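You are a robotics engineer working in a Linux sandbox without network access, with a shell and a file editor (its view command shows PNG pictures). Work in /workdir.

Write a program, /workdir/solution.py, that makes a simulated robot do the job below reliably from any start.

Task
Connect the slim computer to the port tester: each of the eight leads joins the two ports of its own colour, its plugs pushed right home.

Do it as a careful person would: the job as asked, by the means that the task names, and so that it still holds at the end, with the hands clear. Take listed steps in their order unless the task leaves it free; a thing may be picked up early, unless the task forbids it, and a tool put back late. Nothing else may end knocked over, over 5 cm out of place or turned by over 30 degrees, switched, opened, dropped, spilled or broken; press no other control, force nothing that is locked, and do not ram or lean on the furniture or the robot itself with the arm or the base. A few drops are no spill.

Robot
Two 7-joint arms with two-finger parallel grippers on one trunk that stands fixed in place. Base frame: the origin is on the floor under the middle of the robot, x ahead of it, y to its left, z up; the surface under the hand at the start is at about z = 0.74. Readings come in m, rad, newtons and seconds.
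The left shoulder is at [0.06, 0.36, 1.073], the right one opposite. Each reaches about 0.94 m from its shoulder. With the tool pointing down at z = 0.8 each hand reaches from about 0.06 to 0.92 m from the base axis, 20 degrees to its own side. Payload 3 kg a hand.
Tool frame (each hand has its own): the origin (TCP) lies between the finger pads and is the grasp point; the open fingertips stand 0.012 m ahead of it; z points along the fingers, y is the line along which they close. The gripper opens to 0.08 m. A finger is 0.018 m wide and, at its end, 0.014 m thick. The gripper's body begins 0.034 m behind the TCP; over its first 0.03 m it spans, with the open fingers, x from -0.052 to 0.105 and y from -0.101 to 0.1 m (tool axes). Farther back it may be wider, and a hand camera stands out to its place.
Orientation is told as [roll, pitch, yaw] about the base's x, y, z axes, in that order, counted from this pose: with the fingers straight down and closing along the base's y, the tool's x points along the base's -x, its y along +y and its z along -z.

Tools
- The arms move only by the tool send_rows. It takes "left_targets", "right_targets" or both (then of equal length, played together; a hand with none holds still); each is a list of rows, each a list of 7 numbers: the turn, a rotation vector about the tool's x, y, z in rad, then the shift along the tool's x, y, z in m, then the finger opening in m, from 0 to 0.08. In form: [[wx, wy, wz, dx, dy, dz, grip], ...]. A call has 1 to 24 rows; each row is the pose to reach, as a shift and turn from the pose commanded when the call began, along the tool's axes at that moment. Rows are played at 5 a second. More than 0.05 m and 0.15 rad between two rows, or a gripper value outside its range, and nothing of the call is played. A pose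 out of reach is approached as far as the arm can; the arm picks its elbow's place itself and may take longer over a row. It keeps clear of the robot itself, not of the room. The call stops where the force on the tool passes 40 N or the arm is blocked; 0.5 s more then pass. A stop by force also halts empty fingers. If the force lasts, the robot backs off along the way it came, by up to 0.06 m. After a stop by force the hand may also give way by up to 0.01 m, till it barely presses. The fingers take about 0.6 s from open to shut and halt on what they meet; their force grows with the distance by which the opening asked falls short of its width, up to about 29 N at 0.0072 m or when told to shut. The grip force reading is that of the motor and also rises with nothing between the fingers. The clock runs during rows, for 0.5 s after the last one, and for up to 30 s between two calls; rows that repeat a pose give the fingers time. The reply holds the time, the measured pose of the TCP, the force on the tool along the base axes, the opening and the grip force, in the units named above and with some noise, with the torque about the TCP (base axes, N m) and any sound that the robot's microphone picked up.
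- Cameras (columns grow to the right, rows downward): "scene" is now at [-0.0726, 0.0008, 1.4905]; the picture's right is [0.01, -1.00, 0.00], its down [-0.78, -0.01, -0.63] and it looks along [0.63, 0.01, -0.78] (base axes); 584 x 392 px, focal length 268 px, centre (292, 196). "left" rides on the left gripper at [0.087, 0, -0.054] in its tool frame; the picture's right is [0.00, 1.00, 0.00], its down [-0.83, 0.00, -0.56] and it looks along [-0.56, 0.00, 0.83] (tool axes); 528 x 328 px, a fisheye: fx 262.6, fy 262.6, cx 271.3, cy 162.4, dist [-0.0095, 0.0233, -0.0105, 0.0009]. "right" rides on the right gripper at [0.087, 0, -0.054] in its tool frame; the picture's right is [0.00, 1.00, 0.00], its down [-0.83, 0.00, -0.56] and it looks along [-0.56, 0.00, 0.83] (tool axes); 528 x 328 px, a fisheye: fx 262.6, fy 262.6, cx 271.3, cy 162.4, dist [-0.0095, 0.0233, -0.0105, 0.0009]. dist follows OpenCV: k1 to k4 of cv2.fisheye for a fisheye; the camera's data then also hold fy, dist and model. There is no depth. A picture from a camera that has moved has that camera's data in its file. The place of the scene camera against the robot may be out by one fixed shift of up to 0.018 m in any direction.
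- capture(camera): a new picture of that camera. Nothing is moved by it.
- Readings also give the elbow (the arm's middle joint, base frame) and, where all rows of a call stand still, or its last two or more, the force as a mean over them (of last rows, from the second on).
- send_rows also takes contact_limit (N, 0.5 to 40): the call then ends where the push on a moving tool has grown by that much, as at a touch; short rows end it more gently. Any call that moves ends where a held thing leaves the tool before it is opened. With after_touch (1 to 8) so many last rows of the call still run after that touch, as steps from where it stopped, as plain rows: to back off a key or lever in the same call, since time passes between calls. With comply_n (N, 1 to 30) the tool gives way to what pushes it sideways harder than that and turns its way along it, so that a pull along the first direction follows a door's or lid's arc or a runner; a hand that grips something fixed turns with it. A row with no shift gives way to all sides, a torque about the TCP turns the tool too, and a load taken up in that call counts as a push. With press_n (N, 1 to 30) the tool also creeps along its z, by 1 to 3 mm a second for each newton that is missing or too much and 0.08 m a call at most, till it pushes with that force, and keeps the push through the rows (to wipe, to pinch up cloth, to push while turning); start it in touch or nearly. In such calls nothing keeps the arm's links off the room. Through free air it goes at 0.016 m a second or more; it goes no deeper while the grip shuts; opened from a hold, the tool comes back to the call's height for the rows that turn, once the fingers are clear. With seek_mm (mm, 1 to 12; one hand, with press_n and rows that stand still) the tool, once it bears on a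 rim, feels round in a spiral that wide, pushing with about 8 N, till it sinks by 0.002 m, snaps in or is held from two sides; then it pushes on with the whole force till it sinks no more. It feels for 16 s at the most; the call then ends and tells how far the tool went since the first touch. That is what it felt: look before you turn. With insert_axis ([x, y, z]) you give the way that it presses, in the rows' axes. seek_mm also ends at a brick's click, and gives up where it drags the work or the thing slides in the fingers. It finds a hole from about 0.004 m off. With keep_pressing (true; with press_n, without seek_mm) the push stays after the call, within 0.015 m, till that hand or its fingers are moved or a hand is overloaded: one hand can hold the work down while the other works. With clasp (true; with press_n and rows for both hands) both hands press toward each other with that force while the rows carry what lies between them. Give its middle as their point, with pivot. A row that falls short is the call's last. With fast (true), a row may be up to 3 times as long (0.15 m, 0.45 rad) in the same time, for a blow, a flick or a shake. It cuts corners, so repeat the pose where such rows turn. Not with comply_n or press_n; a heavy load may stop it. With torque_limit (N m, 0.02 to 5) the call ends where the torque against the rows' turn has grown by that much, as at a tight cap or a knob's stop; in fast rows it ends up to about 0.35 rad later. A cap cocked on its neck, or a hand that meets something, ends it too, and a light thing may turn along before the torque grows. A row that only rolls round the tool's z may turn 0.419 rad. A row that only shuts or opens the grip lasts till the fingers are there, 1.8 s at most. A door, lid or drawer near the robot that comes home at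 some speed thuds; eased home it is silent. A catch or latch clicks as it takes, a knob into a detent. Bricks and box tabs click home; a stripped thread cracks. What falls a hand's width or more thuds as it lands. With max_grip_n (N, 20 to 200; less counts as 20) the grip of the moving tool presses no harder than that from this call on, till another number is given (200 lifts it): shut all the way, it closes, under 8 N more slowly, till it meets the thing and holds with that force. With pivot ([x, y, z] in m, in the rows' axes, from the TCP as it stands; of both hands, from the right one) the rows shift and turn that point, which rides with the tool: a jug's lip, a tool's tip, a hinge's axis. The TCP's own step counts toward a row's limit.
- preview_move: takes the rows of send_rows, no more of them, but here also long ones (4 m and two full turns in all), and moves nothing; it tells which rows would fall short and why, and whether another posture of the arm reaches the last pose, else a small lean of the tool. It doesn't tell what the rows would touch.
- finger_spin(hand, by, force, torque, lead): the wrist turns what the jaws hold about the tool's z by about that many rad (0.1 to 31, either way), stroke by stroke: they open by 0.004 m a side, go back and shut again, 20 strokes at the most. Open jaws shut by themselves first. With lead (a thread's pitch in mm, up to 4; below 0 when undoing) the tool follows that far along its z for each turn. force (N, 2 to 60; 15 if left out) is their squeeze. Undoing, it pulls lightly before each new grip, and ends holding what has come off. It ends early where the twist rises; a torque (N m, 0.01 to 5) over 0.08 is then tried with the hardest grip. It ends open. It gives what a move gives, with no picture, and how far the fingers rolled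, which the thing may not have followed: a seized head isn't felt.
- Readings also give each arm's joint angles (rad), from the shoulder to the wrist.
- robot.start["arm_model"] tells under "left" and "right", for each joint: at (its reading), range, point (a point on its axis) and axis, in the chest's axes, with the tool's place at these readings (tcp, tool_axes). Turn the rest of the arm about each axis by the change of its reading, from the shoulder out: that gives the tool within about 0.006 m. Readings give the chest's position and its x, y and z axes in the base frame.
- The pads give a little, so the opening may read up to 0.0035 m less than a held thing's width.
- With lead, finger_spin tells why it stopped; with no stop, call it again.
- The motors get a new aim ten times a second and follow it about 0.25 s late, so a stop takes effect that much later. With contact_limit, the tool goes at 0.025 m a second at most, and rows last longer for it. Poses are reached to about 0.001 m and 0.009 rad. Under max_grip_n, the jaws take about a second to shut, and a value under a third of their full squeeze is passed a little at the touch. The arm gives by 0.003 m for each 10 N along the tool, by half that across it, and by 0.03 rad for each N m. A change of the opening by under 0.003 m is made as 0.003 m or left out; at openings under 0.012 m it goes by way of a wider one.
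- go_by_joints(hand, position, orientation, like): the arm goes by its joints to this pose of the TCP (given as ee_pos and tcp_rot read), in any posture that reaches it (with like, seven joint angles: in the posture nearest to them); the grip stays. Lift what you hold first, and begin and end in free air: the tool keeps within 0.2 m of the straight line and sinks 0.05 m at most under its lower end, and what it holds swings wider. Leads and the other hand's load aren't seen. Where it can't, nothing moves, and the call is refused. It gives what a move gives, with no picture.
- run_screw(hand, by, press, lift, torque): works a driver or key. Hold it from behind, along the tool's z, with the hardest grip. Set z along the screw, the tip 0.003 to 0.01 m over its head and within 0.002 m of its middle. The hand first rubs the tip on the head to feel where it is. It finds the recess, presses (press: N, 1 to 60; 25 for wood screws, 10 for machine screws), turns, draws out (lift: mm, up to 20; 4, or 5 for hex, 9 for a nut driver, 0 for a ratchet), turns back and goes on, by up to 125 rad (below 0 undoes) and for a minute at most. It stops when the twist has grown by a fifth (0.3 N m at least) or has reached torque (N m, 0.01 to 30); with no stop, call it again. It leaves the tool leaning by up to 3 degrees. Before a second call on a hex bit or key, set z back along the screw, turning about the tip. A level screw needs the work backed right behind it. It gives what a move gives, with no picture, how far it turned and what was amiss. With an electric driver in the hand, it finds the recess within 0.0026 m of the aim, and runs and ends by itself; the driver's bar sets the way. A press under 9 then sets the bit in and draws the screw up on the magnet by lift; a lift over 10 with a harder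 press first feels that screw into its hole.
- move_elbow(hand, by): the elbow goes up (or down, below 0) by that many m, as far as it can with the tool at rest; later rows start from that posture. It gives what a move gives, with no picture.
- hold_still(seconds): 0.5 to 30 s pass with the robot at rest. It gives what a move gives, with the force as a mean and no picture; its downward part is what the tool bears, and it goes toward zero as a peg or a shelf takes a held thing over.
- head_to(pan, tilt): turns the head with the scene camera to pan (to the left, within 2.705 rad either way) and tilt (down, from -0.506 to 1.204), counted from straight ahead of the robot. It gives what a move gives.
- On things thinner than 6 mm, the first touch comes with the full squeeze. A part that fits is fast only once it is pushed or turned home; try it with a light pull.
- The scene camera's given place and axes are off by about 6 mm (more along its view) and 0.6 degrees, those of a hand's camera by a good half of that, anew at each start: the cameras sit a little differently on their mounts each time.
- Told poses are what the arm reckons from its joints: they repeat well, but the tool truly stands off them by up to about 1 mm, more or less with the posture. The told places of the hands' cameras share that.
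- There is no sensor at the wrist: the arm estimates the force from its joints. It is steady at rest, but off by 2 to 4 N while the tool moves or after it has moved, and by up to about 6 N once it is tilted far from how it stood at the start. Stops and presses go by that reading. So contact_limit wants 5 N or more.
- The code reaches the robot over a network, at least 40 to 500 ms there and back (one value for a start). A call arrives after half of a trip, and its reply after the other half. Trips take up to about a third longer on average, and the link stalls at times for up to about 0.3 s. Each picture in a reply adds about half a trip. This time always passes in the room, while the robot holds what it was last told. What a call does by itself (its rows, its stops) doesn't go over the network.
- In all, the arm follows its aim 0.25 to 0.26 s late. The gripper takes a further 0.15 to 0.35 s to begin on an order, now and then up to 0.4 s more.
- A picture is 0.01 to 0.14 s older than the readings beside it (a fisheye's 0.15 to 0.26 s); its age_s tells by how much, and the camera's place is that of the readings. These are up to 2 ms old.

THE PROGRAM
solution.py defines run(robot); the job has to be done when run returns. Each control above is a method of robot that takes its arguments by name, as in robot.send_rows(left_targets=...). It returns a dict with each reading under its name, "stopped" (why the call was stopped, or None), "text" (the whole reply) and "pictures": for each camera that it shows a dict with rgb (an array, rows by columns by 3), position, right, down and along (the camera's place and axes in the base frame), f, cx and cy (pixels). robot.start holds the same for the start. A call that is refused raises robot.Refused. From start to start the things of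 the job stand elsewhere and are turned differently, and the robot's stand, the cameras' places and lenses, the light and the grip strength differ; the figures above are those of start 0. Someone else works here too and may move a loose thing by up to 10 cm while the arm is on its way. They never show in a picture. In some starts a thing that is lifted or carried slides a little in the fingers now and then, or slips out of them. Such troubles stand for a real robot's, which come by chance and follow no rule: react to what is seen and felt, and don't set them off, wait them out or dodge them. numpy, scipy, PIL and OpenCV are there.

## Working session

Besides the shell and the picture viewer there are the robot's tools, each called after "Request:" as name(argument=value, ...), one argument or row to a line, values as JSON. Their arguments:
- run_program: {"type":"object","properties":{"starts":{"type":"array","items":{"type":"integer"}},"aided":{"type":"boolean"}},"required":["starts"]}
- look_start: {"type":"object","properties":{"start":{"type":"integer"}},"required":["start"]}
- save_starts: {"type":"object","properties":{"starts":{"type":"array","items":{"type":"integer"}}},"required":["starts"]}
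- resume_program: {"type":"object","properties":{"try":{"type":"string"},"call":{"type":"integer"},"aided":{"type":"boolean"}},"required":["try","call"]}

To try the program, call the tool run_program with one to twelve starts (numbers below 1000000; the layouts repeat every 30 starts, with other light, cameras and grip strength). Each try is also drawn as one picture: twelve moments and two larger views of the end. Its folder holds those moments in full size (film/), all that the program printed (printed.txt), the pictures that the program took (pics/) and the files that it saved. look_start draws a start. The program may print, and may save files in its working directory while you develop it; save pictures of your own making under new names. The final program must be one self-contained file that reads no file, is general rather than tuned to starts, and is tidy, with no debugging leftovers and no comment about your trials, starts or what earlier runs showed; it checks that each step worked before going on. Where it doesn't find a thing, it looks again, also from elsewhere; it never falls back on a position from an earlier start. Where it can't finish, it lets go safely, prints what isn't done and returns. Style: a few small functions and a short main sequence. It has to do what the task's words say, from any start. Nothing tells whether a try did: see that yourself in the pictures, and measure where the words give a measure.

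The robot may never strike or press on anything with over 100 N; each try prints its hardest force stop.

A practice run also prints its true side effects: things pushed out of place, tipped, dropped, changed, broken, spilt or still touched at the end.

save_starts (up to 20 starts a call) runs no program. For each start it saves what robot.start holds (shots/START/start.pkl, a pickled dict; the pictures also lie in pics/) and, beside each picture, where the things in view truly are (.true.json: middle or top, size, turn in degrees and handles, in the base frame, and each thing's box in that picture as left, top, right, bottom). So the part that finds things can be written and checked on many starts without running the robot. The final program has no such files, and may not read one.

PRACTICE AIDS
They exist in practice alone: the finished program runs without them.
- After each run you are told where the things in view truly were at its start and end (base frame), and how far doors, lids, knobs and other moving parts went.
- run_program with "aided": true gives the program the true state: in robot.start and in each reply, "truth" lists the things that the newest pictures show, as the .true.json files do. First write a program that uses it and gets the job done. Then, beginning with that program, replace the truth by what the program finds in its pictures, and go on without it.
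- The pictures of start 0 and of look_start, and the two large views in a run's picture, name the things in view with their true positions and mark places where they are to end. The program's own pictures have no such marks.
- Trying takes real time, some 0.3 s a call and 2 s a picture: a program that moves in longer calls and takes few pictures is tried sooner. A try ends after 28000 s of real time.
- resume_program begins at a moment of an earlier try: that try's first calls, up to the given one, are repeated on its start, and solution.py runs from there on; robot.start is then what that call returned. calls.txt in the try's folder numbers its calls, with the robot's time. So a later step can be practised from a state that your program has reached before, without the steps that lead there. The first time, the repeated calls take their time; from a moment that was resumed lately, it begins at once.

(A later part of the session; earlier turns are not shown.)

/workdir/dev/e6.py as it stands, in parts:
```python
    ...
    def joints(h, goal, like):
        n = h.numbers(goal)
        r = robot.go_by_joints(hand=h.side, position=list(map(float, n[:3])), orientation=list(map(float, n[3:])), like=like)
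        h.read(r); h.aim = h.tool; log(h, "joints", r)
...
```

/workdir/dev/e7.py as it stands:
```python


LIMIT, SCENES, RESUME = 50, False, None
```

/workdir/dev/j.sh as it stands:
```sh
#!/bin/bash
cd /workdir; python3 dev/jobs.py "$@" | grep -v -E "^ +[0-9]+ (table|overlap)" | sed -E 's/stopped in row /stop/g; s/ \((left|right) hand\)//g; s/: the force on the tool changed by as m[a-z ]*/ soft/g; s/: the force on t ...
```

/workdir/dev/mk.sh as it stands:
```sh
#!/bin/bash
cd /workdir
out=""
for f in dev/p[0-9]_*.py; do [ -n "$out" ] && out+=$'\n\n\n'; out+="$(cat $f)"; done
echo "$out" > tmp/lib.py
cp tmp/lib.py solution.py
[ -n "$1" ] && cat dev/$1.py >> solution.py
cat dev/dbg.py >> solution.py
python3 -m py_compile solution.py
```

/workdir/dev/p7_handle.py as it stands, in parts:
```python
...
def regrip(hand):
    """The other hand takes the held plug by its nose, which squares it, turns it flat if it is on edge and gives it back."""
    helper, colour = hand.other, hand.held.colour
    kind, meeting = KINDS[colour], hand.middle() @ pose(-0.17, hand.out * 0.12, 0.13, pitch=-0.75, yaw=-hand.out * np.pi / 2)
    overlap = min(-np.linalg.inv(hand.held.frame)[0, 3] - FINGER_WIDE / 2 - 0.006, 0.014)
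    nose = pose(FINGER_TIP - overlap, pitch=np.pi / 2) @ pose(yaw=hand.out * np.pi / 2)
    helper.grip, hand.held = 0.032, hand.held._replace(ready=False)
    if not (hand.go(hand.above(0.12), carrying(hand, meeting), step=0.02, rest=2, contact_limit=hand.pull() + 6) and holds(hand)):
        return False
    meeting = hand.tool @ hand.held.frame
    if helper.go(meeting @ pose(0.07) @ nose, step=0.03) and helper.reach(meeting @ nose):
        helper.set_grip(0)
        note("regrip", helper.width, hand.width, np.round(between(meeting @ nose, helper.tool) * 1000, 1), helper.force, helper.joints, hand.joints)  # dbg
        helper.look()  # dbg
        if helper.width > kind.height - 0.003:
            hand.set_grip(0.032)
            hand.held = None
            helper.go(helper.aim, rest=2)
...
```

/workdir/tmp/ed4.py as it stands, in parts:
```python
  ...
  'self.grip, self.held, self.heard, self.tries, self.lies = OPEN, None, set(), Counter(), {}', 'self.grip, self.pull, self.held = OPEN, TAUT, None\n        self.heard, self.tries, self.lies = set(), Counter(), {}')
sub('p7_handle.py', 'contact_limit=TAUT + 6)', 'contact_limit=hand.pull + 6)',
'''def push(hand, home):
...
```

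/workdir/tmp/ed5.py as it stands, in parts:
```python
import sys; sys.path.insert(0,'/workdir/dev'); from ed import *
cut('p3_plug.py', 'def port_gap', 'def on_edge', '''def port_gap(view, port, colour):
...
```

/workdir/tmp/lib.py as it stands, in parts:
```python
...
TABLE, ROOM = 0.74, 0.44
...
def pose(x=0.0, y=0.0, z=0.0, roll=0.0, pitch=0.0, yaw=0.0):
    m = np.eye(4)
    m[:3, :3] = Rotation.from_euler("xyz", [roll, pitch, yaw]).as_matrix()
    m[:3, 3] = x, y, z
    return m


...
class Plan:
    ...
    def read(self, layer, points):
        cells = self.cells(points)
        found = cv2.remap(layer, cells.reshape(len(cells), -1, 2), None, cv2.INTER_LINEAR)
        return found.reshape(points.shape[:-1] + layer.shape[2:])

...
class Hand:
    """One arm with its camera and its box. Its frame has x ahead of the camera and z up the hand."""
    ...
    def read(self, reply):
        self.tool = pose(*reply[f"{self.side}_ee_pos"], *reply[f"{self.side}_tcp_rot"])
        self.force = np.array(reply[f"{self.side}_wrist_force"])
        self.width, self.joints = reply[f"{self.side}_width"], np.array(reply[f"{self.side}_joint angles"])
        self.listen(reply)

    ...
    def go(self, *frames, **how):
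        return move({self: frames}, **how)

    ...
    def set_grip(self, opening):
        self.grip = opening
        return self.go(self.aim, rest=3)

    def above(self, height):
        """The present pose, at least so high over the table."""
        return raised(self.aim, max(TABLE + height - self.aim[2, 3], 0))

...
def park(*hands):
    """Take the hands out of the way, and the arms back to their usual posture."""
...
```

```bash
cd /workdir && cp tmp/lib.py solution.py && cat >> solution.py <<'E'


def note(*a): print(*a)
def run(robot):
    np.set_printoptions(precision=2, suppress=True)
    hands = [Hand(robot, "right"), Hand(robot, "left")]
    hands[0].set_grip(0.04)
    mid = pose(0.68, 0.0, TABLE)
    for h in hands:
      for x, by, via in ((0.66, 0, None), (0.66, -0.15, None), (0.71, -0.15, (0.4, 0.2, 1.5)), (0.71, -0.15, (0.5, 0.45, 1.9)), (0.66, -0.15, (0.5, 0.3, -1.0))):
        mid = pose(x, 0.0, TABLE)
        park(*hands)
        if via: h.go(pose(via[0], h.out * via[1], TABLE + 0.1, yaw=h.out * via[2]))
        wait = mid @ pose(-0.13, h.out * 0.22, 0.09, yaw=h.out * 0.6) @ pose(-0.027, 0, 0.0055)
        meet = mid @ pose(-0.17, h.out * 0.12, 0.13, pitch=-0.75, yaw=-h.out * np.pi / 2) @ pose(-0.027, 0, 0.0055)
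        h.go(wait); a = h.joints
        if by: r = robot.move_elbow(hand=h.side, by=by); h.read(r)
        b = h.joints
        ok = h.go(h.above(0.12), meet, step=0.02, rest=2); c = h.joints
        print(h.side[0], by, a[[1, 4, 5]], b[[1, 4, 5]], ok, c, h.go(wait, step=0.02, rest=2), h.joints[[1, 4, 5]])
E
```

```text
(no output)
```

Request:
resume_program(
  try="039_start100",
  call=156,
)

```text
start 100: the program ran to its end; ended at 581 s after 82 calls; force stops 0; side effects: none; picture: runs/041_start100/film.png
truly, at the start (base frame, m): black test lead middle [0.395, -0.147, 0.743]; black test plug middle [0.335, 0.15, 0.746], turned 16.0 degrees; black test plug middle [0.433, -0.448, 0.746], turned -172.0 degrees; red test lead middle [0.433, 0.007, 0.742]; red test plug middle [0.443, 0.309, 0.745], turned -2.0 degrees; red test plug middle [0.439, -0.295, 0.745], turned -174.0 degrees; blue test lead middle [0.517, -0.105, 0.742]; blue test plug middle [0.515, 0.198, 0.744], turned 0.0 degrees; blue test plug middle [0.519, -0.407, 0.744], turned -180.0 degrees; white test lead middle [0.365, 0.015, 0.743]; white test plug middle [0.36, 0.307, 0.744], turned 16.0 degrees; white test plug middle [0.357, -0.279, 0.744], turned 179.0 degrees; yellow test lead middle [0.467, -0.067, 0.742]; yellow test plug middle [0.452, 0.236, 0.746], turned 3.0 degrees; yellow test plug middle [0.482, -0.37, 0.746], turned -177.0 degrees; green test lead middle [0.566, 0.033, 0.742]
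truly, at the end (base frame, m): black test lead middle [0.395, -0.147, 0.743]; black test plug middle [0.335, 0.15, 0.746], turned 16.0 degrees; black test plug middle [0.433, -0.448, 0.746], turned -172.0 degrees; red test lead middle [0.433, 0.007, 0.742]; red test plug middle [0.443, 0.309, 0.745], turned -2.0 degrees; red test plug middle [0.439, -0.295, 0.745], turned -173.0 degrees; blue test lead middle [0.47, -0.092, 0.75]; blue test plug middle [0.466, 0.144, 0.75], turned -24.0 degrees; blue test plug middle [0.488, -0.339, 0.749], turned -118.0 degrees; white test lead middle [0.365, 0.015, 0.743]; white test plug middle [0.36, 0.307, 0.744], turned 17.0 degrees; white test plug middle [0.357, -0.279, 0.744], turned 179.0 degrees; yellow test lead middle [0.458, -0.068, 0.742]; yellow test plug middle [0.452, 0.235, 0.746], turned 3.0 degrees; yellow test plug middle [0.481, -0.366, 0.746], turned -155.0 degrees; green test lead middle [0.532, 0.04, 0.744]
r 0 [ 0.26 -0.22  0.42] [ 0.26 -0.22  0.42] True [-0.48  0.75  0.61  2.04 -2.44 -0.56  0.95] True [ 0.32 -0.45  0.46]
r -0.15 [ 0.31 -0.42  0.45] [ 1.09 -1.36  1.09] True [-1.28  1.42  1.24  2.47 -1.26  0.58 -0.68] True [ 1.09 -1.35  1.09]
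r -0.15 [-0.5   0.65  0.6 ] [-1.14  1.35  1.14] True [-1.68 -0.92  1.85  2.3   1.79  1.49 -2.41] True [-1.11  1.32  1.11]
r -0.15 [ 0.52 -0.68  0.62] [ 1.18 -1.36  1.17] True [-1.2   1.46  1.27  2.33 -1.19  0.64 -0.75] True [ 0.99 -1.23  1.01]
r -0.15 [ 0.26 -0.27  0.42] [ 1.09 -1.36  1.09] True [-1.28  1.41  1.24  2.48 -1.26  0.58 -0.69] True [ 1.07 -1.35  1.07]
l 0 [ 0.35 -0.52  0.48] [ 0.35 -0.52  0.48] True [-0.47  0.76  0.6   2.02 -2.46 -0.58  0.97] True [ 0.3  -0.39  0.46]
l -0.15 [ 0.29 -0.36  0.44] [ 1.07 -1.34  1.07] True [-1.27  1.4   1.24  2.47 -1.25  0.57 -0.69] True [ 1.06 -1.34  1.07]
l -0.15 [-0.49  0.64  0.59] [-1.15  1.35  1.14] True [-1.67 -0.93  1.85  2.31  1.79  1.49 -2.41] True [-1.11  1.32  1.11]
l -0.15 [ 0.5  -0.68  0.6 ] [ 1.17 -1.36  1.16] True [-1.2   1.46  1.28  2.33 -1.19  0.64 -0.75] True [ 0.98 -1.23  1.  ]
l -0.15 [ 0.26 -0.25  0.43] [ 1.03 -1.31  1.04] True [-1.27  1.39  1.24  2.48 -1.23  0.56 -0.69] True [ 1.02 -1.31  1.03]
```

```bash
cd /workdir && cat > /tmp/e2.py <<'E'
import sys; sys.path.insert(0,'/workdir/dev'); from ed import *
sub('p7_handle.py',
'''    helper.grip, hand.held = 0.032, hand.held._replace(ready=False)
''','''    helper.grip, hand.held = 0.032, hand.held._replace(ready=False)
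    if hand.joints[5] < 0.9:  # a wrist this straight would flip over on the way
        hand.read(hand.robot.move_elbow(hand=hand.side, by=-0.13))
''')
E
python3 /tmp/e2.py && printf '\n\nLIMIT, SCENES, RESUME = 60, False, None\n' > dev/e7.py && dev/mk.sh e7 && echo ok
```

```text
ok
```

Request:
run_program(
  starts=[12,13,14,15,16,17,18,19],
)

```text
start 12: the program ran to its end; ended at 1721 s after 987 calls; force stops 1, the hardest at 40 N; side effects: none; picture: runs/042_start12/film.png
truly, at the start (base frame, m): black test lead middle [0.485, 0.062, 0.742]; black test plug middle [0.481, 0.365, 0.746], turned 1.0 degrees; black test plug middle [0.489, -0.242, 0.746], turned -179.0 degrees; red test lead middle [0.561, 0.184, 0.742]; red test plug middle [0.54, 0.486, 0.745], turned 4.0 degrees; red test plug middle [0.583, -0.118, 0.745], turned -176.0 degrees; blue test lead middle [0.673, 0.065, 0.743]; blue test plug middle [0.668, 0.367, 0.744], turned 1.0 degrees; blue test plug middle [0.677, -0.236, 0.744], turned -179.0 degrees; white test lead middle [0.507, 0.162, 0.742]; white test plug middle [0.492, 0.464, 0.744], turned 3.0 degrees; white test plug middle [0.523, -0.14, 0.744], turned -177.0 degrees; yellow test lead middle [0.649, 0.136, 0.742]; yellow test plug middle [0.661, 0.439, 0.746], turned -2.0 degrees; yellow test plug middle [0.637, -0.166, 0.746], turned 178.0 degrees; green test lead middle [0.732, 0.234, 0.742]
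truly, at the end (base frame, m): black test lead middle [0.613, 0.197, 0.759]; black test plug middle [0.742, 0.384, 0.782], turned -85.0 degrees; black test plug middle [0.753, 0.053, 0.783], turned -95.0 degrees; red test lead middle [0.619, 0.173, 0.755]; red test plug middle [0.745, 0.354, 0.782], turned -86.0 degrees; red test plug middle [0.749, -0.007, 0.782], turned -95.0 degrees; blue test lead middle [0.649, 0.138, 0.758]; blue test plug middle [0.747, 0.324, 0.782], turned -85.0 degrees; blue test plug middle [0.756, 0.083, 0.782], turned -95.0 degrees; white test lead middle [0.614, 0.12, 0.76]; white test plug middle [0.749, 0.294, 0.782], turned -86.0 degrees; white test plug middle [0.744, -0.067, 0.782], turned -95.0 degrees; yellow test lead middle [0.633, 0.143, 0.755]; yellow test plug middle [0.755, 0.264, 0.782], turned -86.0 degrees; yellow test plug middle [0.754, 0.022, 0.782], turned -93.0 degrees; green test lead middle [0.673, 0.114, 0.761]

start 13: the program ran to its end; ended at 1195 s after 678 calls; force stops 0; side effects: none; picture: runs/042_start13/film.png
truly, at the start (base frame, m): black test lead middle [0.433, -0.085, 0.742]; black test plug middle [0.418, 0.218, 0.746], turned 3.0 degrees; black test plug middle [0.447, -0.388, 0.746], turned -177.0 degrees; red test lead middle [0.497, 0.116, 0.743]; red test plug middle [0.464, 0.407, 0.745], turned -6.0 degrees; red test plug middle [0.534, -0.177, 0.745], turned -173.0 degrees; blue test lead middle [0.617, -0.016, 0.742]; blue test plug middle [0.612, 0.287, 0.746], turned 2.0 degrees; blue test plug middle [0.624, -0.318, 0.744], turned -178.0 degrees; white test lead middle [0.469, 0.049, 0.744]; white test plug middle [0.493, 0.349, 0.744], turned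 -3.0 degrees; white test plug middle [0.479, -0.248, 0.745], turned -163.0 degrees; yellow test lead middle [0.567, 0.042, 0.742]; yellow test plug middle [0.563, 0.345, 0.746], turned 1.0 degrees; yellow test plug middle [0.57, -0.262, 0.746], turned -179.0 degrees; green test lead middle [0.665, 0.014, 0.742]
truly, at the end (base frame, m): black test lead middle [0.562, 0.097, 0.761]; black test plug middle [0.69, 0.282, 0.782], turned -89.0 degrees; black test plug middle [0.689, -0.052, 0.782], turned -87.0 degrees; red test lead middle [0.576, 0.064, 0.764]; red test plug middle [0.691, 0.252, 0.782], turned -89.0 degrees; red test plug middle [0.693, -0.111, 0.782], turned -88.0 degrees; blue test lead middle [0.577, 0.055, 0.757]; blue test plug middle [0.691, 0.222, 0.782], turned -89.0 degrees; blue test plug middle [0.688, -0.022, 0.782], turned -85.0 degrees; white test lead middle [0.567, 0.017, 0.759]; white test plug middle [0.692, 0.192, 0.782], turned -89.0 degrees; white test plug middle [0.696, -0.172, 0.782], turned -85.0 degrees; yellow test lead middle [0.555, 0.025, 0.758]; yellow test plug middle [0.696, 0.162, 0.782], turned -89.0 degrees; yellow test plug middle [0.694, -0.082, 0.782], turned -87.0 degrees; green test lead middle [0.577, -0.036, 0.757]

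start 14: the program ran to its end; ended at 2592 s after 1281 calls; force stops 1, the hardest at 40 N; side effects: none; picture: runs/042_start14/film.png
truly, at the start (base frame, m): black test lead middle [0.364, 0.033, 0.744]; black test plug middle [0.341, 0.332, 0.746], turned -11.0 degrees; black test plug middle [0.413, -0.265, 0.746], turned -172.0 degrees; red test lead middle [0.428, 0.1, 0.742]; red test plug middle [0.428, 0.402, 0.745], turned 0.0 degrees; red test plug middle [0.428, -0.202, 0.745], turned 180.0 degrees; blue test lead middle [0.533, 0.148, 0.743]; blue test plug middle [0.567, 0.448, 0.744], turned -5.0 degrees; blue test plug middle [0.479, -0.149, 0.75], turned 161.0 degrees; white test lead middle [0.366, 0.131, 0.742]; white test plug middle [0.371, 0.432, 0.744], turned -1.0 degrees; white test plug middle [0.358, -0.171, 0.744], turned 179.0 degrees; yellow test lead middle [0.498, -0.043, 0.743]; yellow test plug middle [0.46, 0.258, 0.746], turned 6.0 degrees; yellow test plug middle [0.538, -0.344, 0.746], turned -173.0 degrees; green test lead middle [0.549, 0.108, 0.743]
truly, at the end (base frame, m): black test lead middle [0.46, 0.111, 0.758]; black test plug middle [0.573, 0.317, 0.782], turned -82.0 degrees; black test plug middle [0.593, -0.01, 0.782], turned -94.0 degrees; red test lead middle [0.46, 0.095, 0.756]; red test plug middle [0.578, 0.288, 0.782], turned -82.0 degrees; red test plug middle [0.589, -0.07, 0.782], turned -93.0 degrees; blue test lead middle [0.502, 0.109, 0.757]; blue test plug middle [0.582, 0.259, 0.782], turned -82.0 degrees; blue test plug middle [0.596, 0.018, 0.782], turned -91.0 degrees; white test lead middle [0.452, 0.043, 0.757]; white test plug middle [0.587, 0.229,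 0.782], turned -81.0 degrees; white test plug middle [0.584, -0.13, 0.782], turned -95.0 degrees; yellow test lead middle [0.488, 0.021, 0.754]; yellow test plug middle [0.594, 0.199, 0.782], turned -81.0 degrees; yellow test plug middle [0.594, -0.041, 0.782], turned -94.0 degrees; green test lead middle [0.479, -0.01, 0.759]

start 15: the program ran to its end; ended at 1281 s after 702 calls; force stops 0; side effects: none; picture: runs/042_start15/film.png
truly, at the start (base frame, m): black test lead middle [0.393, 0.012, 0.743]; black test plug middle [0.373, 0.308, 0.746], turned -12.0 degrees; black test plug middle [0.418, -0.284, 0.746], turned -171.0 degrees; red test lead middle [0.442, 0.11, 0.742]; red test plug middle [0.45, 0.412, 0.745], turned -2.0 degrees; red test plug middle [0.433, -0.193, 0.745], turned 178.0 degrees; blue test lead middle [0.507, 0.034, 0.742]; blue test plug middle [0.512, 0.336, 0.744], turned -1.0 degrees; blue test plug middle [0.502, -0.269, 0.744], turned 179.0 degrees; white test lead middle [0.345, 0.133, 0.742]; white test plug middle [0.339, 0.436, 0.744], turned 0.0 degrees; white test plug middle [0.354, -0.169, 0.744], turned -179.0 degrees; yellow test lead middle [0.453, 0.004, 0.742]; yellow test plug middle [0.466, 0.307, 0.746], turned -7.0 degrees; yellow test plug middle [0.453, -0.299, 0.746], turned -180.0 degrees; green test lead middle [0.594, 0.109, 0.742]
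truly, at the end (base frame, m): black test lead middle [0.482, 0.129, 0.759]; black test plug middle [0.594, -0.006, 0.782], turned -86.0 degrees; red test lead middle [0.483, 0.1, 0.757]; red test plug middle [0.609, 0.295, 0.782], turned -90.0 degrees; red test plug middle [0.599, -0.065, 0.782], turned -87.0 degrees; blue test lead middle [0.513, 0.08, 0.756]; blue test plug middle [0.61, 0.265, 0.782], turned -90.0 degrees; blue test plug middle [0.593, 0.024, 0.782], turned -86.0 degrees; white test lead middle [0.479, 0.058, 0.758]; white test plug middle [0.609, 0.235, 0.782], turned -90.0 degrees; white test plug middle [0.602, -0.125, 0.782], turned -87.0 degrees; yellow test lead middle [0.489, 0.044, 0.758]; yellow test plug middle [0.612, 0.205, 0.782], turned -89.0 degrees; yellow test plug middle [0.6, -0.035, 0.782], turned -87.0 degrees; green test lead middle [0.523, 0.034, 0.755]; green test plug middle [0.612, 0.175, 0.782], turned 90.0 degrees

start 16: the program ran to its end; ended at 5280 s after 2212 calls; force stops 2, the hardest at 40 N; side effects: mb video tipped; picture: runs/042_start16/film.png
truly, at the start (base frame, m): black test lead middle [0.53, 0.08, 0.742]; black test plug middle [0.544, 0.383, 0.746], turned -3.0 degrees; black test plug middle [0.516, -0.224, 0.746], turned 177.0 degrees; red test lead middle [0.624, 0.074, 0.742]; red test plug middle [0.626, 0.377, 0.745], turned 0.0 degrees; red test plug middle [0.622, -0.228, 0.745], turned 180.0 degrees; blue test lead middle [0.737, 0.032, 0.742]; blue test plug middle [0.724, 0.335, 0.744], turned 3.0 degrees; blue test plug middle [0.752, -0.27, 0.744], turned -177.0 degrees; white test lead middle [0.58, 0.086, 0.742]; white test plug middle [0.585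, 0.389, 0.744], turned -2.0 degrees; white test plug middle [0.575, -0.216, 0.744], turned 179.0 degrees; yellow test lead middle [0.67, 0.002, 0.742]; yellow test plug middle [0.66, 0.305, 0.746], turned 2.0 degrees; yellow test plug middle [0.679, -0.301, 0.746], turned -178.0 degrees; green test lead middle [0.796, 0.114, 0.742]
truly, at the end (base frame, m): black test lead middle [0.668, 0.093, 0.756]; black test plug middle [0.81, 0.276, 0.786], turned -89.0 degrees; black test plug middle [0.791, -0.056, 0.782], turned -89.0 degrees; red test lead middle [0.746, 0.03, 0.767]; red test plug middle [0.81, 0.246, 0.786], turned -89.0 degrees; red test plug middle [0.789, -0.117, 0.77], turned 128.0 degrees; blue test lead middle [0.711, 0.02, 0.76]; blue test plug middle [0.81, 0.216, 0.786], turned -88.0 degrees; blue test plug middle [0.791, -0.028, 0.782], turned -83.0 degrees; white test lead middle [0.605, -0.004, 0.744]; white test plug middle [0.666, 0.276, 0.744], turned -177.0 degrees; white test plug middle [0.546, -0.26, 0.744], turned 20.0 degrees; yellow test lead middle [0.677, -0.012, 0.758]; yellow test plug middle [0.813, 0.156, 0.786], turned -89.0 degrees; yellow test plug middle [0.795, -0.087, 0.782], turned -87.0 degrees; green test lead middle [0.792, 0.114, 0.742]

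start 17: the program ran to its end; ended at 2245 s after 1159 calls; force stops 0; side effects: none; picture: runs/042_start17/film.png
truly, at the start (base frame, m): black test lead middle [0.521, -0.089, 0.745]; black test plug middle [0.688, 0.12, 0.747], turned -75.0 degrees; black test plug middle [0.489, -0.379, 0.746], turned -180.0 degrees; red test lead middle [0.578, -0.012, 0.742]; red test plug middle [0.58, 0.29, 0.745], turned 0.0 degrees; red test plug middle [0.564, -0.314, 0.745], turned 173.0 degrees; blue test lead middle [0.663, -0.099, 0.742]; blue test plug middle [0.675, 0.203, 0.744], turned -2.0 degrees; blue test plug middle [0.651, -0.402, 0.744], turned 178.0 degrees; white test lead middle [0.493, 0.033, 0.742]; white test plug middle [0.48, 0.335, 0.744], turned 0.0 degrees; white test plug middle [0.505, -0.27, 0.744], turned -178.0 degrees; yellow test lead middle [0.593, -0.077, 0.742]; yellow test plug middle [0.604, 0.226, 0.746], turned -2.0 degrees; yellow test plug middle [0.584, -0.38, 0.746], turned -180.0 degrees; green test lead middle [0.709, 0.019, 0.742]
truly, at the end (base frame, m): black test lead middle [0.624, 0.04, 0.754]; black test plug middle [0.749, 0.229, 0.781], turned -90.0 degrees; black test plug middle [0.737, -0.097, 0.782], turned -91.0 degrees; red test lead middle [0.622, -0.006, 0.758]; red test plug middle [0.751, 0.199, 0.782], turned -89.0 degrees; red test plug middle [0.734, -0.157, 0.782], turned -92.0 degrees; blue test lead middle [0.655, -0.026, 0.758]; blue test plug middle [0.751, 0.169, 0.782], turned -88.0 degrees; blue test plug middle [0.739, -0.067, 0.782], turned -92.0 degrees; white test lead middle [0.609, -0.037, 0.759]; white test plug middle [0.752, 0.139, 0.782], turned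 -89.0 degrees; white test plug middle [0.732, -0.217, 0.782], turned -93.0 degrees; yellow test lead middle [0.614, -0.041, 0.758]; yellow test plug middle [0.755, 0.109, 0.782], turned -89.0 degrees; yellow test plug middle [0.74, -0.127, 0.782], turned -92.0 degrees; green test lead middle [0.643, -0.066, 0.755]

start 18: the program ran to its end; ended at 1265 s after 706 calls; force stops 0; side effects: none; picture: runs/042_start18/film.png
truly, at the start (base frame, m): black test lead middle [0.489, 0.116, 0.742]; black test plug middle [0.498, 0.42, 0.746], turned -2.0 degrees; black test plug middle [0.48, -0.187, 0.746], turned 178.0 degrees; red test lead middle [0.571, 0.072, 0.742]; red test plug middle [0.579, 0.375, 0.745], turned -1.0 degrees; red test plug middle [0.564, -0.23, 0.745], turned 179.0 degrees; blue test lead middle [0.667, 0.04, 0.742]; blue test plug middle [0.664, 0.343, 0.744], turned 1.0 degrees; blue test plug middle [0.671, -0.262, 0.744], turned -179.0 degrees; white test lead middle [0.524, 0.136, 0.742]; white test plug middle [0.533, 0.439, 0.744], turned -2.0 degrees; white test plug middle [0.515, -0.166, 0.744], turned 178.0 degrees; yellow test lead middle [0.604, 0.024, 0.743]; yellow test plug middle [0.563, 0.321, 0.747], turned 23.0 degrees; yellow test plug middle [0.605, -0.279, 0.746], turned 179.0 degrees; green test lead middle [0.687, 0.119, 0.742]
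truly, at the end (base frame, m): black test lead middle [0.606, 0.123, 0.758]; black test plug middle [0.729, 0.327, 0.782], turned -90.0 degrees; black test plug middle [0.725, -0.009, 0.782], turned -86.0 degrees; red test lead middle [0.609, 0.109, 0.754]; red test plug middle [0.729, 0.297, 0.782], turned -91.0 degrees; red test plug middle [0.729, -0.069, 0.782], turned -85.0 degrees; blue test lead middle [0.619, 0.088, 0.755]; blue test plug middle [0.729, 0.267, 0.782], turned -91.0 degrees; blue test plug middle [0.723, 0.021, 0.782], turned -85.0 degrees; white test lead middle [0.603, 0.052, 0.76]; white test plug middle [0.728, 0.237, 0.782], turned -91.0 degrees; white test plug middle [0.733, -0.129, 0.782], turned -86.0 degrees; yellow test lead middle [0.618, 0.05, 0.756]; yellow test plug middle [0.731, 0.206, 0.782], turned -91.0 degrees; yellow test plug middle [0.73, -0.039, 0.782], turned -86.0 degrees; green test lead middle [0.623, 0.024, 0.754]

start 19: the program ran to its end; ended at 1690 s after 864 calls; force stops 0; side effects: none; picture: runs/042_start19/film.png
truly, at the start (base frame, m): black test lead middle [0.483, 0.013, 0.742]; black test plug middle [0.489, 0.317, 0.746], turned -1.0 degrees; black test plug middle [0.476, -0.291, 0.746], turned 179.0 degrees; red test lead middle [0.621, -0.02, 0.742]; red test plug middle [0.614, 0.281, 0.745], turned 10.0 degrees; red test plug middle [0.628, -0.322, 0.745], turned -178.0 degrees; blue test lead middle [0.66, -0.051, 0.742]; blue test plug middle [0.655, 0.252, 0.744], turned 1.0 degrees; blue test plug middle [0.664, -0.353, 0.744], turned -179.0 degrees; white test lead middle [0.562, 0.089, 0.742]; white test plug middle [0.613, 0.383, 0.744], turned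 -21.0 degrees; white test plug middle [0.517, -0.207, 0.744], turned 173.0 degrees; yellow test lead middle [0.599, -0.082, 0.742]; yellow test plug middle [0.607, 0.221, 0.746], turned -2.0 degrees; yellow test plug middle [0.588, -0.386, 0.746], turned 177.0 degrees; green test lead middle [0.72, -0.054, 0.742]
truly, at the end (base frame, m): black test lead middle [0.601, 0.034, 0.758]; black test plug middle [0.715, 0.231, 0.782], turned -85.0 degrees; black test plug middle [0.732, -0.091, 0.782], turned -89.0 degrees; red test lead middle [0.61, -0.012, 0.757]; red test plug middle [0.718, 0.201, 0.782], turned -85.0 degrees; red test plug middle [0.73, -0.15, 0.782], turned -93.0 degrees; blue test lead middle [0.619, -0.013, 0.759]; blue test plug middle [0.721, 0.172, 0.782], turned -85.0 degrees; blue test plug middle [0.734, -0.06, 0.782], turned -92.0 degrees; white test lead middle [0.592, -0.037, 0.757]; white test plug middle [0.723, 0.142, 0.782], turned -85.0 degrees; white test plug middle [0.728, -0.21, 0.782], turned -92.0 degrees; yellow test lead middle [0.615, -0.036, 0.755]; yellow test plug middle [0.729, 0.112, 0.782], turned -86.0 degrees; yellow test plug middle [0.735, -0.12, 0.782], turned -92.0 degrees; green test lead middle [0.606, -0.066, 0.762]
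```

```bash
cd /workdir; W=230 dev/j.sh 042_start16 | head -100
```

```text
== 042_start16
   20 left 4.9 blaredbluwhiyelgrepinora [0.7945 0.1671 0.7856 0.0026 0.0203 0.0631] 0.17 [1. 1. 1. 1. 1. 1. 1. 1.]
   39 right 4.9 blublayelredpinwhioragre [0.8069 -0.1322 0.7828 -0.0001 -0.0016 0.0337] 0.13 [1. 1. 1. 1. 1. 0.7 1. 1.]
   58 shoved [-7.5 0.7 -3.1] [-20.3 1.9 3.5]
 BOXl162[30.4, 4.1, -0.3, -63.0] <left far>
   74 shoved [-9.2 -1.6 -3.5] [-26.8 -1.3 3.1]
 <right far>
 <left far> <left far>
   85 shoved [-28.9 49.5 97.7] [0.1 1.3 -0.5]
 <left far> <left far> <left far>
99 p46 Lgre move 1.3: <left far> fit0.82 move(1.36 b25 p0.17) w8.8 <stop4 LOST> TAUT <stop12 soft> put
 <left far>
125 p53 Rblu move 1.55: NOWAY
 <left far>
141 p59 Rblu move 2.39: NOWAY
156 p65 Rgre rake 3.8: NOWAY
171 p71 Rblu move 4.15: NOWAY
187 p77 Lyel insert 0.0: fit0.9 insert(0.0 b21) w14.4
197 p79 Ryel insert 0.0: fit0.89 insert(0.0 b21) w14.4 e-1.0/-0.006 OK-0.0 e-0.5/-0.004 ~ OK1.8 <right far>
257 p87 Lpin rake 1.8: fit0.79 up[-0.6, 4.4] rake len0.037 <right far>
 <left far>
280 p95 Rblu rake 5.2: fit0.89 rake len0.067 <right far>
 <left far>
303 p103 Rgre rake 5.1: fit0.81 rake dn2.0 len0.082 <right far>
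 <left far>
326 p111 Rgre rake 6.1: fit0.81 rake len0.079 <right far>
 <left far>
349 p119 Rora insert 1.0: fit0.82 insert(1.0 b21) dn1.4 w8.8
358 p121 Lora insert 0.0: fit0.83 insert(0.0 b21) w8.6 e0.5/-0.075 OK0.5 off [-1.1 -0.9 -4.1] e-1.1/0.014 <left far> OK-0.2 <right far>
417 p129 Lpin insert 1.0: fit0.79 insert(1.0 b21) w8.8
427 p131 Rpin insert 0.0: fit0.79 insert(0.0 b21) w8.8 e-0.3/0.037 ~ OK-0.0 e-0.0/-0.034 ~ OK2.0 <right far>
 <left far>
485 p139 Rred insert 0.21: fit0.9 insert(0.81 b27) w19.2
494 p141 Lred insert 0.0: fit0.91 insert(0.0 b23) w19.2 e-0.6/-0.001 OK0.9 regrip 0.0104 regrip2 0.0104 r6.0 w6.0 e0.6/-0.003 OK0.8 <left far>
569 p151 Rblu insert 2.4: fit0.89 insert(2.4 b23) w15.2
578 p153 Lblu insert 0.21: fit0.89 insert(0.21 b39) r5.8 w5.8 e-0.4/-0.003 OK2.2 e-0.7/-0.013 x-7.1 OK0.3 <right far>
643 p162 Lbla insert 0.21: fit0.87 insert(0.21 b41) r6.0 w6.0
654 p164 Rbla insert 0.0: fit0.85 insert(0.0 b25) w10.8 e-1.1/0.158 OK1.1 e-0.1/-0.088 OK2.1 <right far>
710 p172 Lwhi insert 0.21: <left far> <left far> NOWAY <left far> TAUT <left far> TAUT <left far> TAUT <left far> TAUT <left far> <right far>
743 p182 Lwhi insert 1.61: fit0.86 insert(1.61 b27) w15.2
752 p184 Rwhi insert 0.0: fit0.84 up[1.2, 2.5] insert(0.0 b23) w15.2 e0.8/0.0 OK1.7 regrip 0.0084 regrip2 0.0084 r6.0 w6.0 e-0.2/0.001 ~ OK0.6 <right far>
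 <left far>
826 p194 Rgre rake 12.03: fit0.64 rake dn2.3 len0.104 <pop> <stop7 soft> TAUT <stop3 soft> TAUT <pop, pop> <right far>
 [seat left white None] <left far> <left far> <left far> <right far> <right far> [seat right black 7.2] [seat right white None] [seat right orange None]
   888 PRESS right black 0.007200000000000003
 r4.6 r5.2 r6.0 w6.0 ~ <right far>
 <left far>
921 p222 Rora insert 0.92: <right far> fit0.81 insert(1.51 b37) r5.8 w5.8 e4.6/0.129 regrip 0.0092 regrip2 0.0092 w9.0 e2.3/0.026 OK-1.8 <left far>
980 p232 Rwhi move 1.2: fit0.89 move(1.2 b23) w15.2 put <thud> <right far>
 noway:Rwhi
1004 p238 Lwhi move 2.0: fit0.9 move(2.0 b23) w15.2 put <right far> <left far>
1034 p248 Rgre rake 11.74: fit0.8 rake <pop> dn6.7 len0.102 <pop> <right far> <left far>
 <left far> <left far> <right far> <right far> [seat right red None] [seat right pink 1.0] [seat right orange None] <left far> <left far>
1102 p280 Rora move 1.32: <right far> <right far> fit0.81 up[9.3, 10.2] move(1.26 b25) w8.8 put <right far> <left far>
1132 p290 Rred insert 1.01: fit0.88 insert(1.01 b39) r5.8 w5.8 e0.0/0.008 OK0.4 <right far> <left far>
1176 p301 Rora insert 1.6: fit0.82 insert(1.6 b21) <right far> <left far>
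1206 p313 Rora move 2.13: fit0.82 up[1.1, 2.3] move(2.09 b14) <left far> <left far>
1236 p325 Rora insert 2.52: fit0.82 insert(2.52 b28) w9.0 e0.0/-0.035 OK1.6 <right far> <left far> <right far>
1280 p336 Rwhi tug 2.98: <right far> <right far> TAUT <right far> TAUT <right far> TAUT <right far> TAUT <right far> <right far> <left far>
1312 p348 Rwhi tug 3.86: tug 0.003 <stop18 soft> TAUT <left far> <left far>
1342 p359 Rwhi move 2.83: fit0.82 up[1.7, 2.9] move(2.8 b23) w15.2 put <right far> <left far>
1372 p370 Rgre rake 14.38: fit0.81 rake <pop> dn6.7 len0.099 <right far> <right far>
 noway:Lwhi <left far> [seat left pink 4.6] <left far>
   1414 PRESS left pink 0.004600000000000003
 r5.2 r6.0 w6.0 ~ <right far> <right far> <right far> [seat right red None] <right far> <left far>
 noway:Lwhi
1459 p402 Rred move 1.35: fit0.85 up[0.7, 3.6] move(1.35 b6) <stop6 soft> dn10.2 <right far> <left far>
 noway:Lwhi
1489 p414 Rred insert 2.81: <right far> fit0.86 up[0.8, 4.0] move(2.09 b16) w19.4 put <right far> <left far>
 noway:Lwhi
1520 p424 Rred insert 2.61: fit0.89 up[0.7, 6.8] insert(2.61 b38) <right far> <left far>
 noway:Lwhi
1550 p436 Rred tug 2.66: <stop12 soft> tug 0.0026 <right far> <left far>
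1577 p446 Rred move 2.8: fit0.89 up[0.5, 6.0] move(2.8 b23) dn1.7 <right far> <left far>
1607 p458 Rwhi move 2.8: fit0.77 up[3.1, 3.0] move(2.8 b23) <stop2 HARD> <right far> <left far>
1631 p468 Rred insert 4.41: fit0.88 up[0.4, 4.9] move(4.1 b6) <stop6 soft> dn8.1 <right far> <left far>
 noway:Lwhi
1661 p480 Rwhi move 3.6: <right far> fit0.82 up[2.3, 1.8] move(3.72 b30) w15.2 put <right far> <left far>
 noway:Lwhi
1689 p490 Rred move 4.43: fit0.88 up[0.3, 5.3] move(5.22 b1) w19.4 put <left far> <left far>
 noway:Lwhi
1718 p500 Rred tug 3.46: tug 0.0028 <right far> <left far>
1748 p510 Rred insert 4.26: fit0.73 roll1.4 up[4.8, 5.3] insert(5.81 b27) dn1.3 <stop8 soft> TAUT <stop3 soft> TAUT <left far> <left far>
1785 p524 Rred insert 6.01: fit0.83 insert(6.01 b39) dn1.8 r5.2 r5.8 w5.8 e1.8/0.001 x-8.5 x-8.0 x-7.5 x-7.7 ~ <stop2 LOST> x0.8 <right far> <left far>
 noway:Rred
1864 p539 Lwhi tug 2.9: tug 0.0028 <right far> <left far>
 noway:Rred
1892 p549 Lwhi insert 1.81: fit0.85 insert(1.81 b39) r5.8 w5.8
1903 p551 Rwhi insert 0.8: fit0.77 insert(0.8 b23) <stop1 HARD> put <right far> <left far>
 noway:Rred
1939 p563 Lwhi insert 2.61: fit0.84 insert(2.61 b39) r6.0 w6.0
1951 p565 Rwhi insert 1.6: fit0.88 insert(1.6 b23) put <left far> <left far>
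1988 p577 Rred rake 2.72: NOWAY <right far> <left far>
 noway:Rred
2010 p587 Lwhi move 2.8: fit0.84 move(2.8 b23) w15.2 put <left far> <left far>
2040 p597 Rred rake 4.06: NOWAY <right far> <left far>
 noway:Rred
2062 p607 Lwhi tug 3.46: tug 0.003 <right far> <left far>
 noway:Rred
2088 p617 Lwhi insert 3.41: fit0.86 insert(3.41 b39) r6.0 w6.0
```

View /workdir/runs/042_start16/film.png

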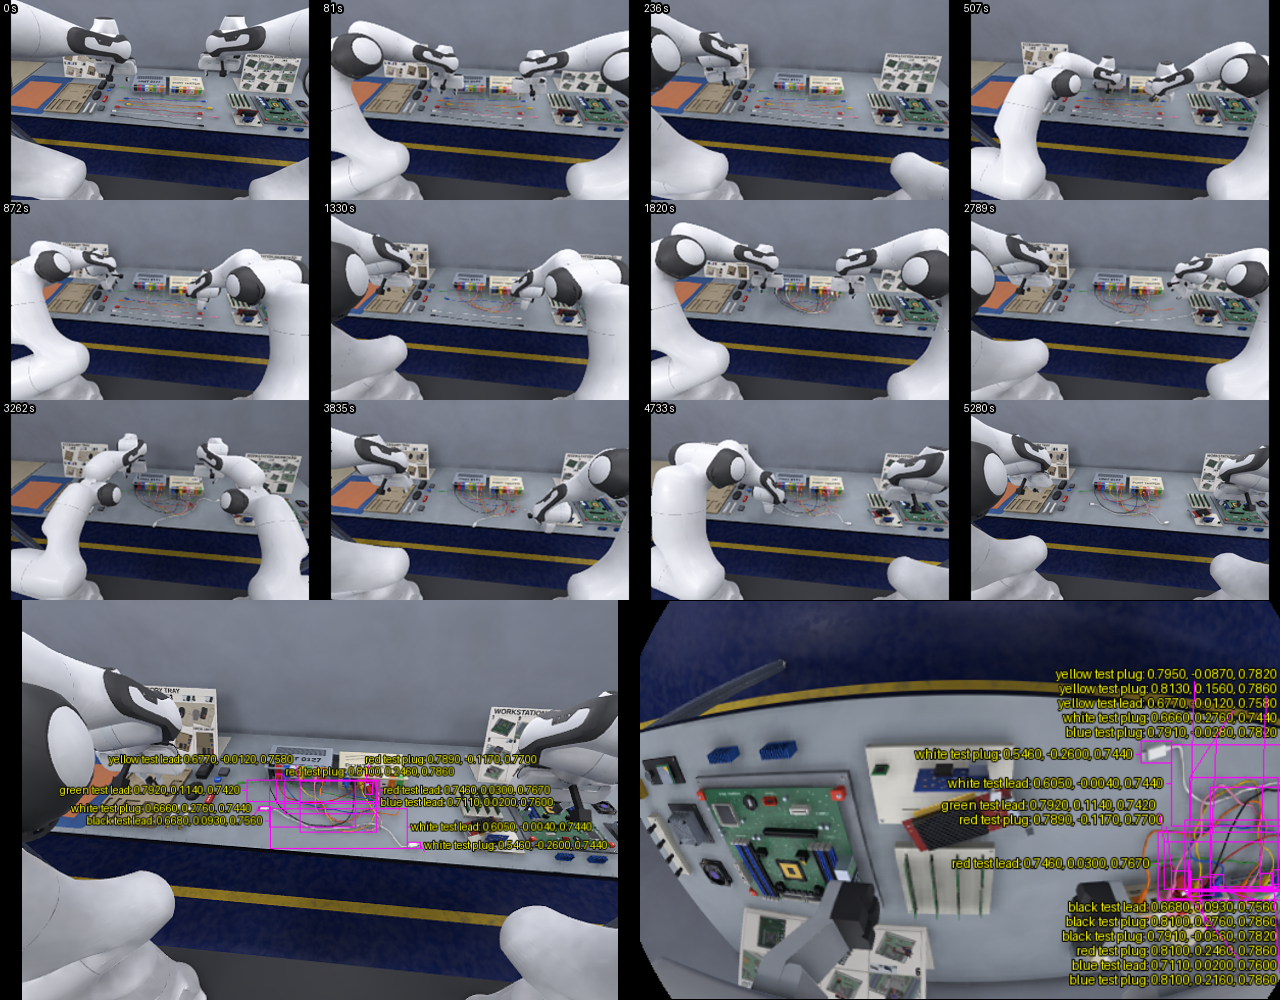

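```bash
cd /workdir && W=200 dev/j.sh 042_start12 042_start13 042_start15 042_start18 042_start19 | grep -v -E "^[0-9]+ p[0-9]+ [LR][a-z]+ insert [0-9.]+: fit[0-9.]+ insert\([^)]*\) (r[0-9.]+ )*w[0-9.]+( e[-0-9./]+ (~ )?OK[-0-9.]+)*$"
```

```text
== 042_start12
   20 left 4.6 blaredbluwhiyelgrepinora [0.761 0.2797 0.7813 -0.0057 0.0016 0.0712] 0.28 [1. 1. 1. 0.8 1. 1. 1. 1.]
   39 right 3.6 blublayelredpinwhioragre [0.7603 -0.0245 0.7819 0.0033 0.002 -0.0702] 0.19 [1. 1. 0.9 0.9 1. 0.4 0.9 1.]
50 p22 Lgre move 1.2: fit0.82 move(1.22 b21) w8.7 put
73 p28 Lyel move 1.38: fit0.88 move(1.38 b1) w14.1 put
94 p34 Rgre rake 1.8: fit0.85 rake len0.087
117 p42 Lblu rake 3.8: fit0.88 rake len0.047
280 p72 Rblu insert 0.0: fit0.89 insert(0.0 b23) w15.2 e-0.7/-0.013 OK0.5 e0.3/0.003 <right far> regrip 0.0082 regrip2 0.0082 w15.0 e-0.2/-0.001 <right far> regrip 0.0082 regrip2 0.0082 w15.0 e0.5/0.0
382 p86 Rblu insert 0.8: fit0.88 up[2.6, 9.6] insert(0.8 b22) w15.0 e-0.6/0.012 x-7.3 OK0.4 BOXr128[0.7, 2.1, 1.1, -18.2]
510 p106 Rred insert 0.21: fit0.91 insert(0.21 b39) r5.5 r5.5 w5.5 BOXl81[-0.5, 0.2, 0.7, 5.6] e-0.9/-0.006 OK2.1 e-0.2/0.003 OK-0.8
578 p116 Rpin insert 0.0: fit0.79 insert(0.0 b21) w8.6 e0.4/-0.012 OK1.1 e0.4/0.008 OK-0.1 BOXl111[1.6, 0.1, 0.1, 3.2]
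649 p126 Rwhi insert 0.0: fit0.88 insert(0.0 b23) w15.2 BOXl83[-0.9, -0.2, 0.1, -4.0] e-0.6/-0.009 OK0.6 e0.5/0.009 OK-0.1
715 p136 Rbla insert 0.0: fit0.86 insert(0.0 b25) w10.6 BOXl67[-0.2, -0.2, 1.0, -0.9] e-1.1/0.064 OK1.7 e2.4/0.075 OK0.3 [seat left pink 2.2] [seat left orange 3.2]
   785 PRESS left pink 0.0022000000000000023
 r5.9 w5.9
   796 PRESS left orange 0.0032000000000000023
 r5.5 r6.1 w6.1 <right far> <right far> <right far> <right far> [seat left orange 3.2]
   851 PRESS left orange 0.0032000000000000023
 r5.3 r6.1 w6.1 <right far> <right far> <right far> [seat left green 2.6] [seat left pink 2.0] [seat left orange 2.4]
   905 PRESS left green 0.0026000000000000016
 r5.3 r5.9 w5.9
   918 PRESS left pink 0.0020000000000000018
 r5.9 w5.9 ~ <right far> <right far> <right far> <right far> [seat right red 1.0] [seat right green 1.0] [seat left pink 2.0] [seat left orange 2.6] <right far> <right far> <right far> <right far>
== 042_start13
   20 left 5.3 blaredbluwhiyelgrepinora [0.7058 0.177 0.7809 -0.0006 0.0005 0.0176] 0.16 [1. 1. 1. 0.7 1. 1. 1. 1.]
   39 right 4.6 blublayelredpinwhioragre [0.7072 -0.1258 0.7817 -0.0011 -0.0017 0.0578] 0.15 [1. 1. 1. 1. 1. 0.5 1. 1.]
50 p22 Lgre move 1.55: fit0.82 move(1.48 b1 p0.17) w8.5 put
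73 p28 Lblu rake 1.8: fit0.81 up[0.3, 2.5] rake len0.042
94 p36 Rgre move 1.53: fit0.81 move(1.55 b6 p0.34) w8.2 put
181 p52 Lblu insert 1.0: fit0.89 insert(0.03 b19) dn1.3 w15.0
== 042_start15
   20 left 5.9 blaredbluwhiyelgrepinora [0.623 0.2204 0.7814 -0.0031 -0.0026 0.0008] 0.19 [1. 1. 1. 1. 1. 1. 1. 1.]
   39 right 4.9 blublayelredpinwhioragre [0.6125 -0.0799 0.7822 -0.0034 0.0019 0.0627] 0.15 [1. 1. 1. 1. 1. 0.7 1. 1.]
56 p26 Rgre rake 1.8: fit0.82 rake len0.077 <stop10 soft>
79 p34 Rora rake 2.4: fit0.42 NOWAY
94 p40 Rora rake 4.2: NOWAY
175 p60 Rora rake 3.9: fit0.45 rake len0.112
395 p98 Lwhi insert 0.21: fit0.81 roll0.2 insert(0.21 b39) r5.4 r5.6 w5.6
409 p100 Rwhi insert 0.0: fit0.84 up[1.4, 2.7] insert(0.0 b23) w15.1 e-0.1/-0.039 OK-0.1 e0.8/-0.014 OK-0.3 noway:Rora
478 p114 Lred insert 0.21: fit0.9 insert(0.34 b39) r5.8 w5.8 e0.7/-0.008 OK-0.4 BOXl75[-0.3, -0.2, -0.3, 2.4] e-0.4/-0.017 OK0.8 noway:Rora
551 p128 Ryel insert 0.21: fit0.89 insert(0.25 b37) r6.0 w6.0 e-0.8/-0.008 ~ OK0.4 e0.0/0.004 OK0.9 noway:Rora [seat right red 1.2]
   647 PRESS right red 0.0012000000000000014
 r5.8 w5.8 ~ noway:Rora
   702 Not plugged in on the left: orange
   702 Not plugged in on the right: orange
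== 042_start18
   20 left 5.5 blaredbluwhiyelgrepinora [0.7418 0.2215 0.7815 0.0012 0.0001 -0.0114] 0.16 [1. 1. 1. 1. 1. 1. 1. 1.]
   39 right 5.0 blublayelredpinwhioragre [0.7431 -0.084 0.7819 -0.0012 0.0037 0.0651] 0.17 [1. 1. 1. 1. 1. 0.8 1. 1.]
50 p22 Rora rake 1.8: fit0.81 rake len0.032
72 p30 Rgre rake 3.8: fit0.81 rake len0.072
94 p38 Lblu rake 3.8: fit0.86 rake len0.057
116 p46 Lblu insert 1.0: fit0.9 insert(1.0 b23) dn1.4 w15.0
387 p88 Rred insert 0.71: fit0.9 insert(0.88 b39) r5.7 w5.7 e-1.3/0.001 ~ OK1.2 regrip 0.0103 regrip2 0.0103 r6.0 w6.0 e-0.2/-0.001 OK0.7
472 p100 Lwhi insert 0.21: fit0.86 roll0.2 insert(0.21 b39) r5.7 w5.7 e0.4/0.011 OK0.8 e-0.2/-0.007 OK0.6
== 042_start19
   20 left 5.4 blaredbluwhiyelgrepinora [0.7378 0.1279 0.7811 -0.0008 0.0015 0.0814] 0.16 [1. 1. 1. 0.8 1. 1. 1. 1.]
   39 right 5.0 blublayelredpinwhioragre [0.7425 -0.1645 0.7818 0.0012 0.002 -0.0381] 0.14 [1. 1. 1. 1. 1. 0.6 1. 1.]
50 p22 Rgre move 1.4: fit0.81 move(1.42 b21 p0.34) w9.0 put
73 p28 Rora rake 2.0: fit0.82 rake len0.102
95 p36 Rblu move 1.55: fit0.89 rake len0.032
117 p44 Lblu rake 3.8: fit0.85 rake len0.059
140 p52 Lgre rake 4.0: fit0.81 rake dn1.6 len0.104
162 p60 Lgre rake 4.6: fit0.82 rake len0.097
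263 p86 Rblu move 2.15: fit0.81 move(2.15 b6) w15.3 put
300 p98 Lora insert 0.0: fit0.83 insert(0.0 b21) w8.7 e0.7/0.05 OK0.8 off [-1. -0.5 -4.1] e-0.8/0.043 OK0.6
486 p126 Lgre insert 1.12: fit0.75 insert(1.12 b28) dn1.5 w8.7
495 p128 Rgre insert 0.0: fit0.82 insert(0.0 b21) dn1.6 w8.7 e0.2/0.027 ~ OK-0.1 e0.5/0.081 OK0.2
693 p156 Lblu move 1.3: fit0.9 move(1.3 b23 p0.17) w15.3 put
727 p164 Rblu insert 0.0: fit0.89 insert(0.0 b23) w15.3 e-0.9/-0.004 OK0.6 e-0.4/0.003 OK-0.4 off [-0.8 0.3 -4.2] [seat right red 1.2]
   813 PRESS right red 0.0012000000000000014
 r5.7 w5.7
```

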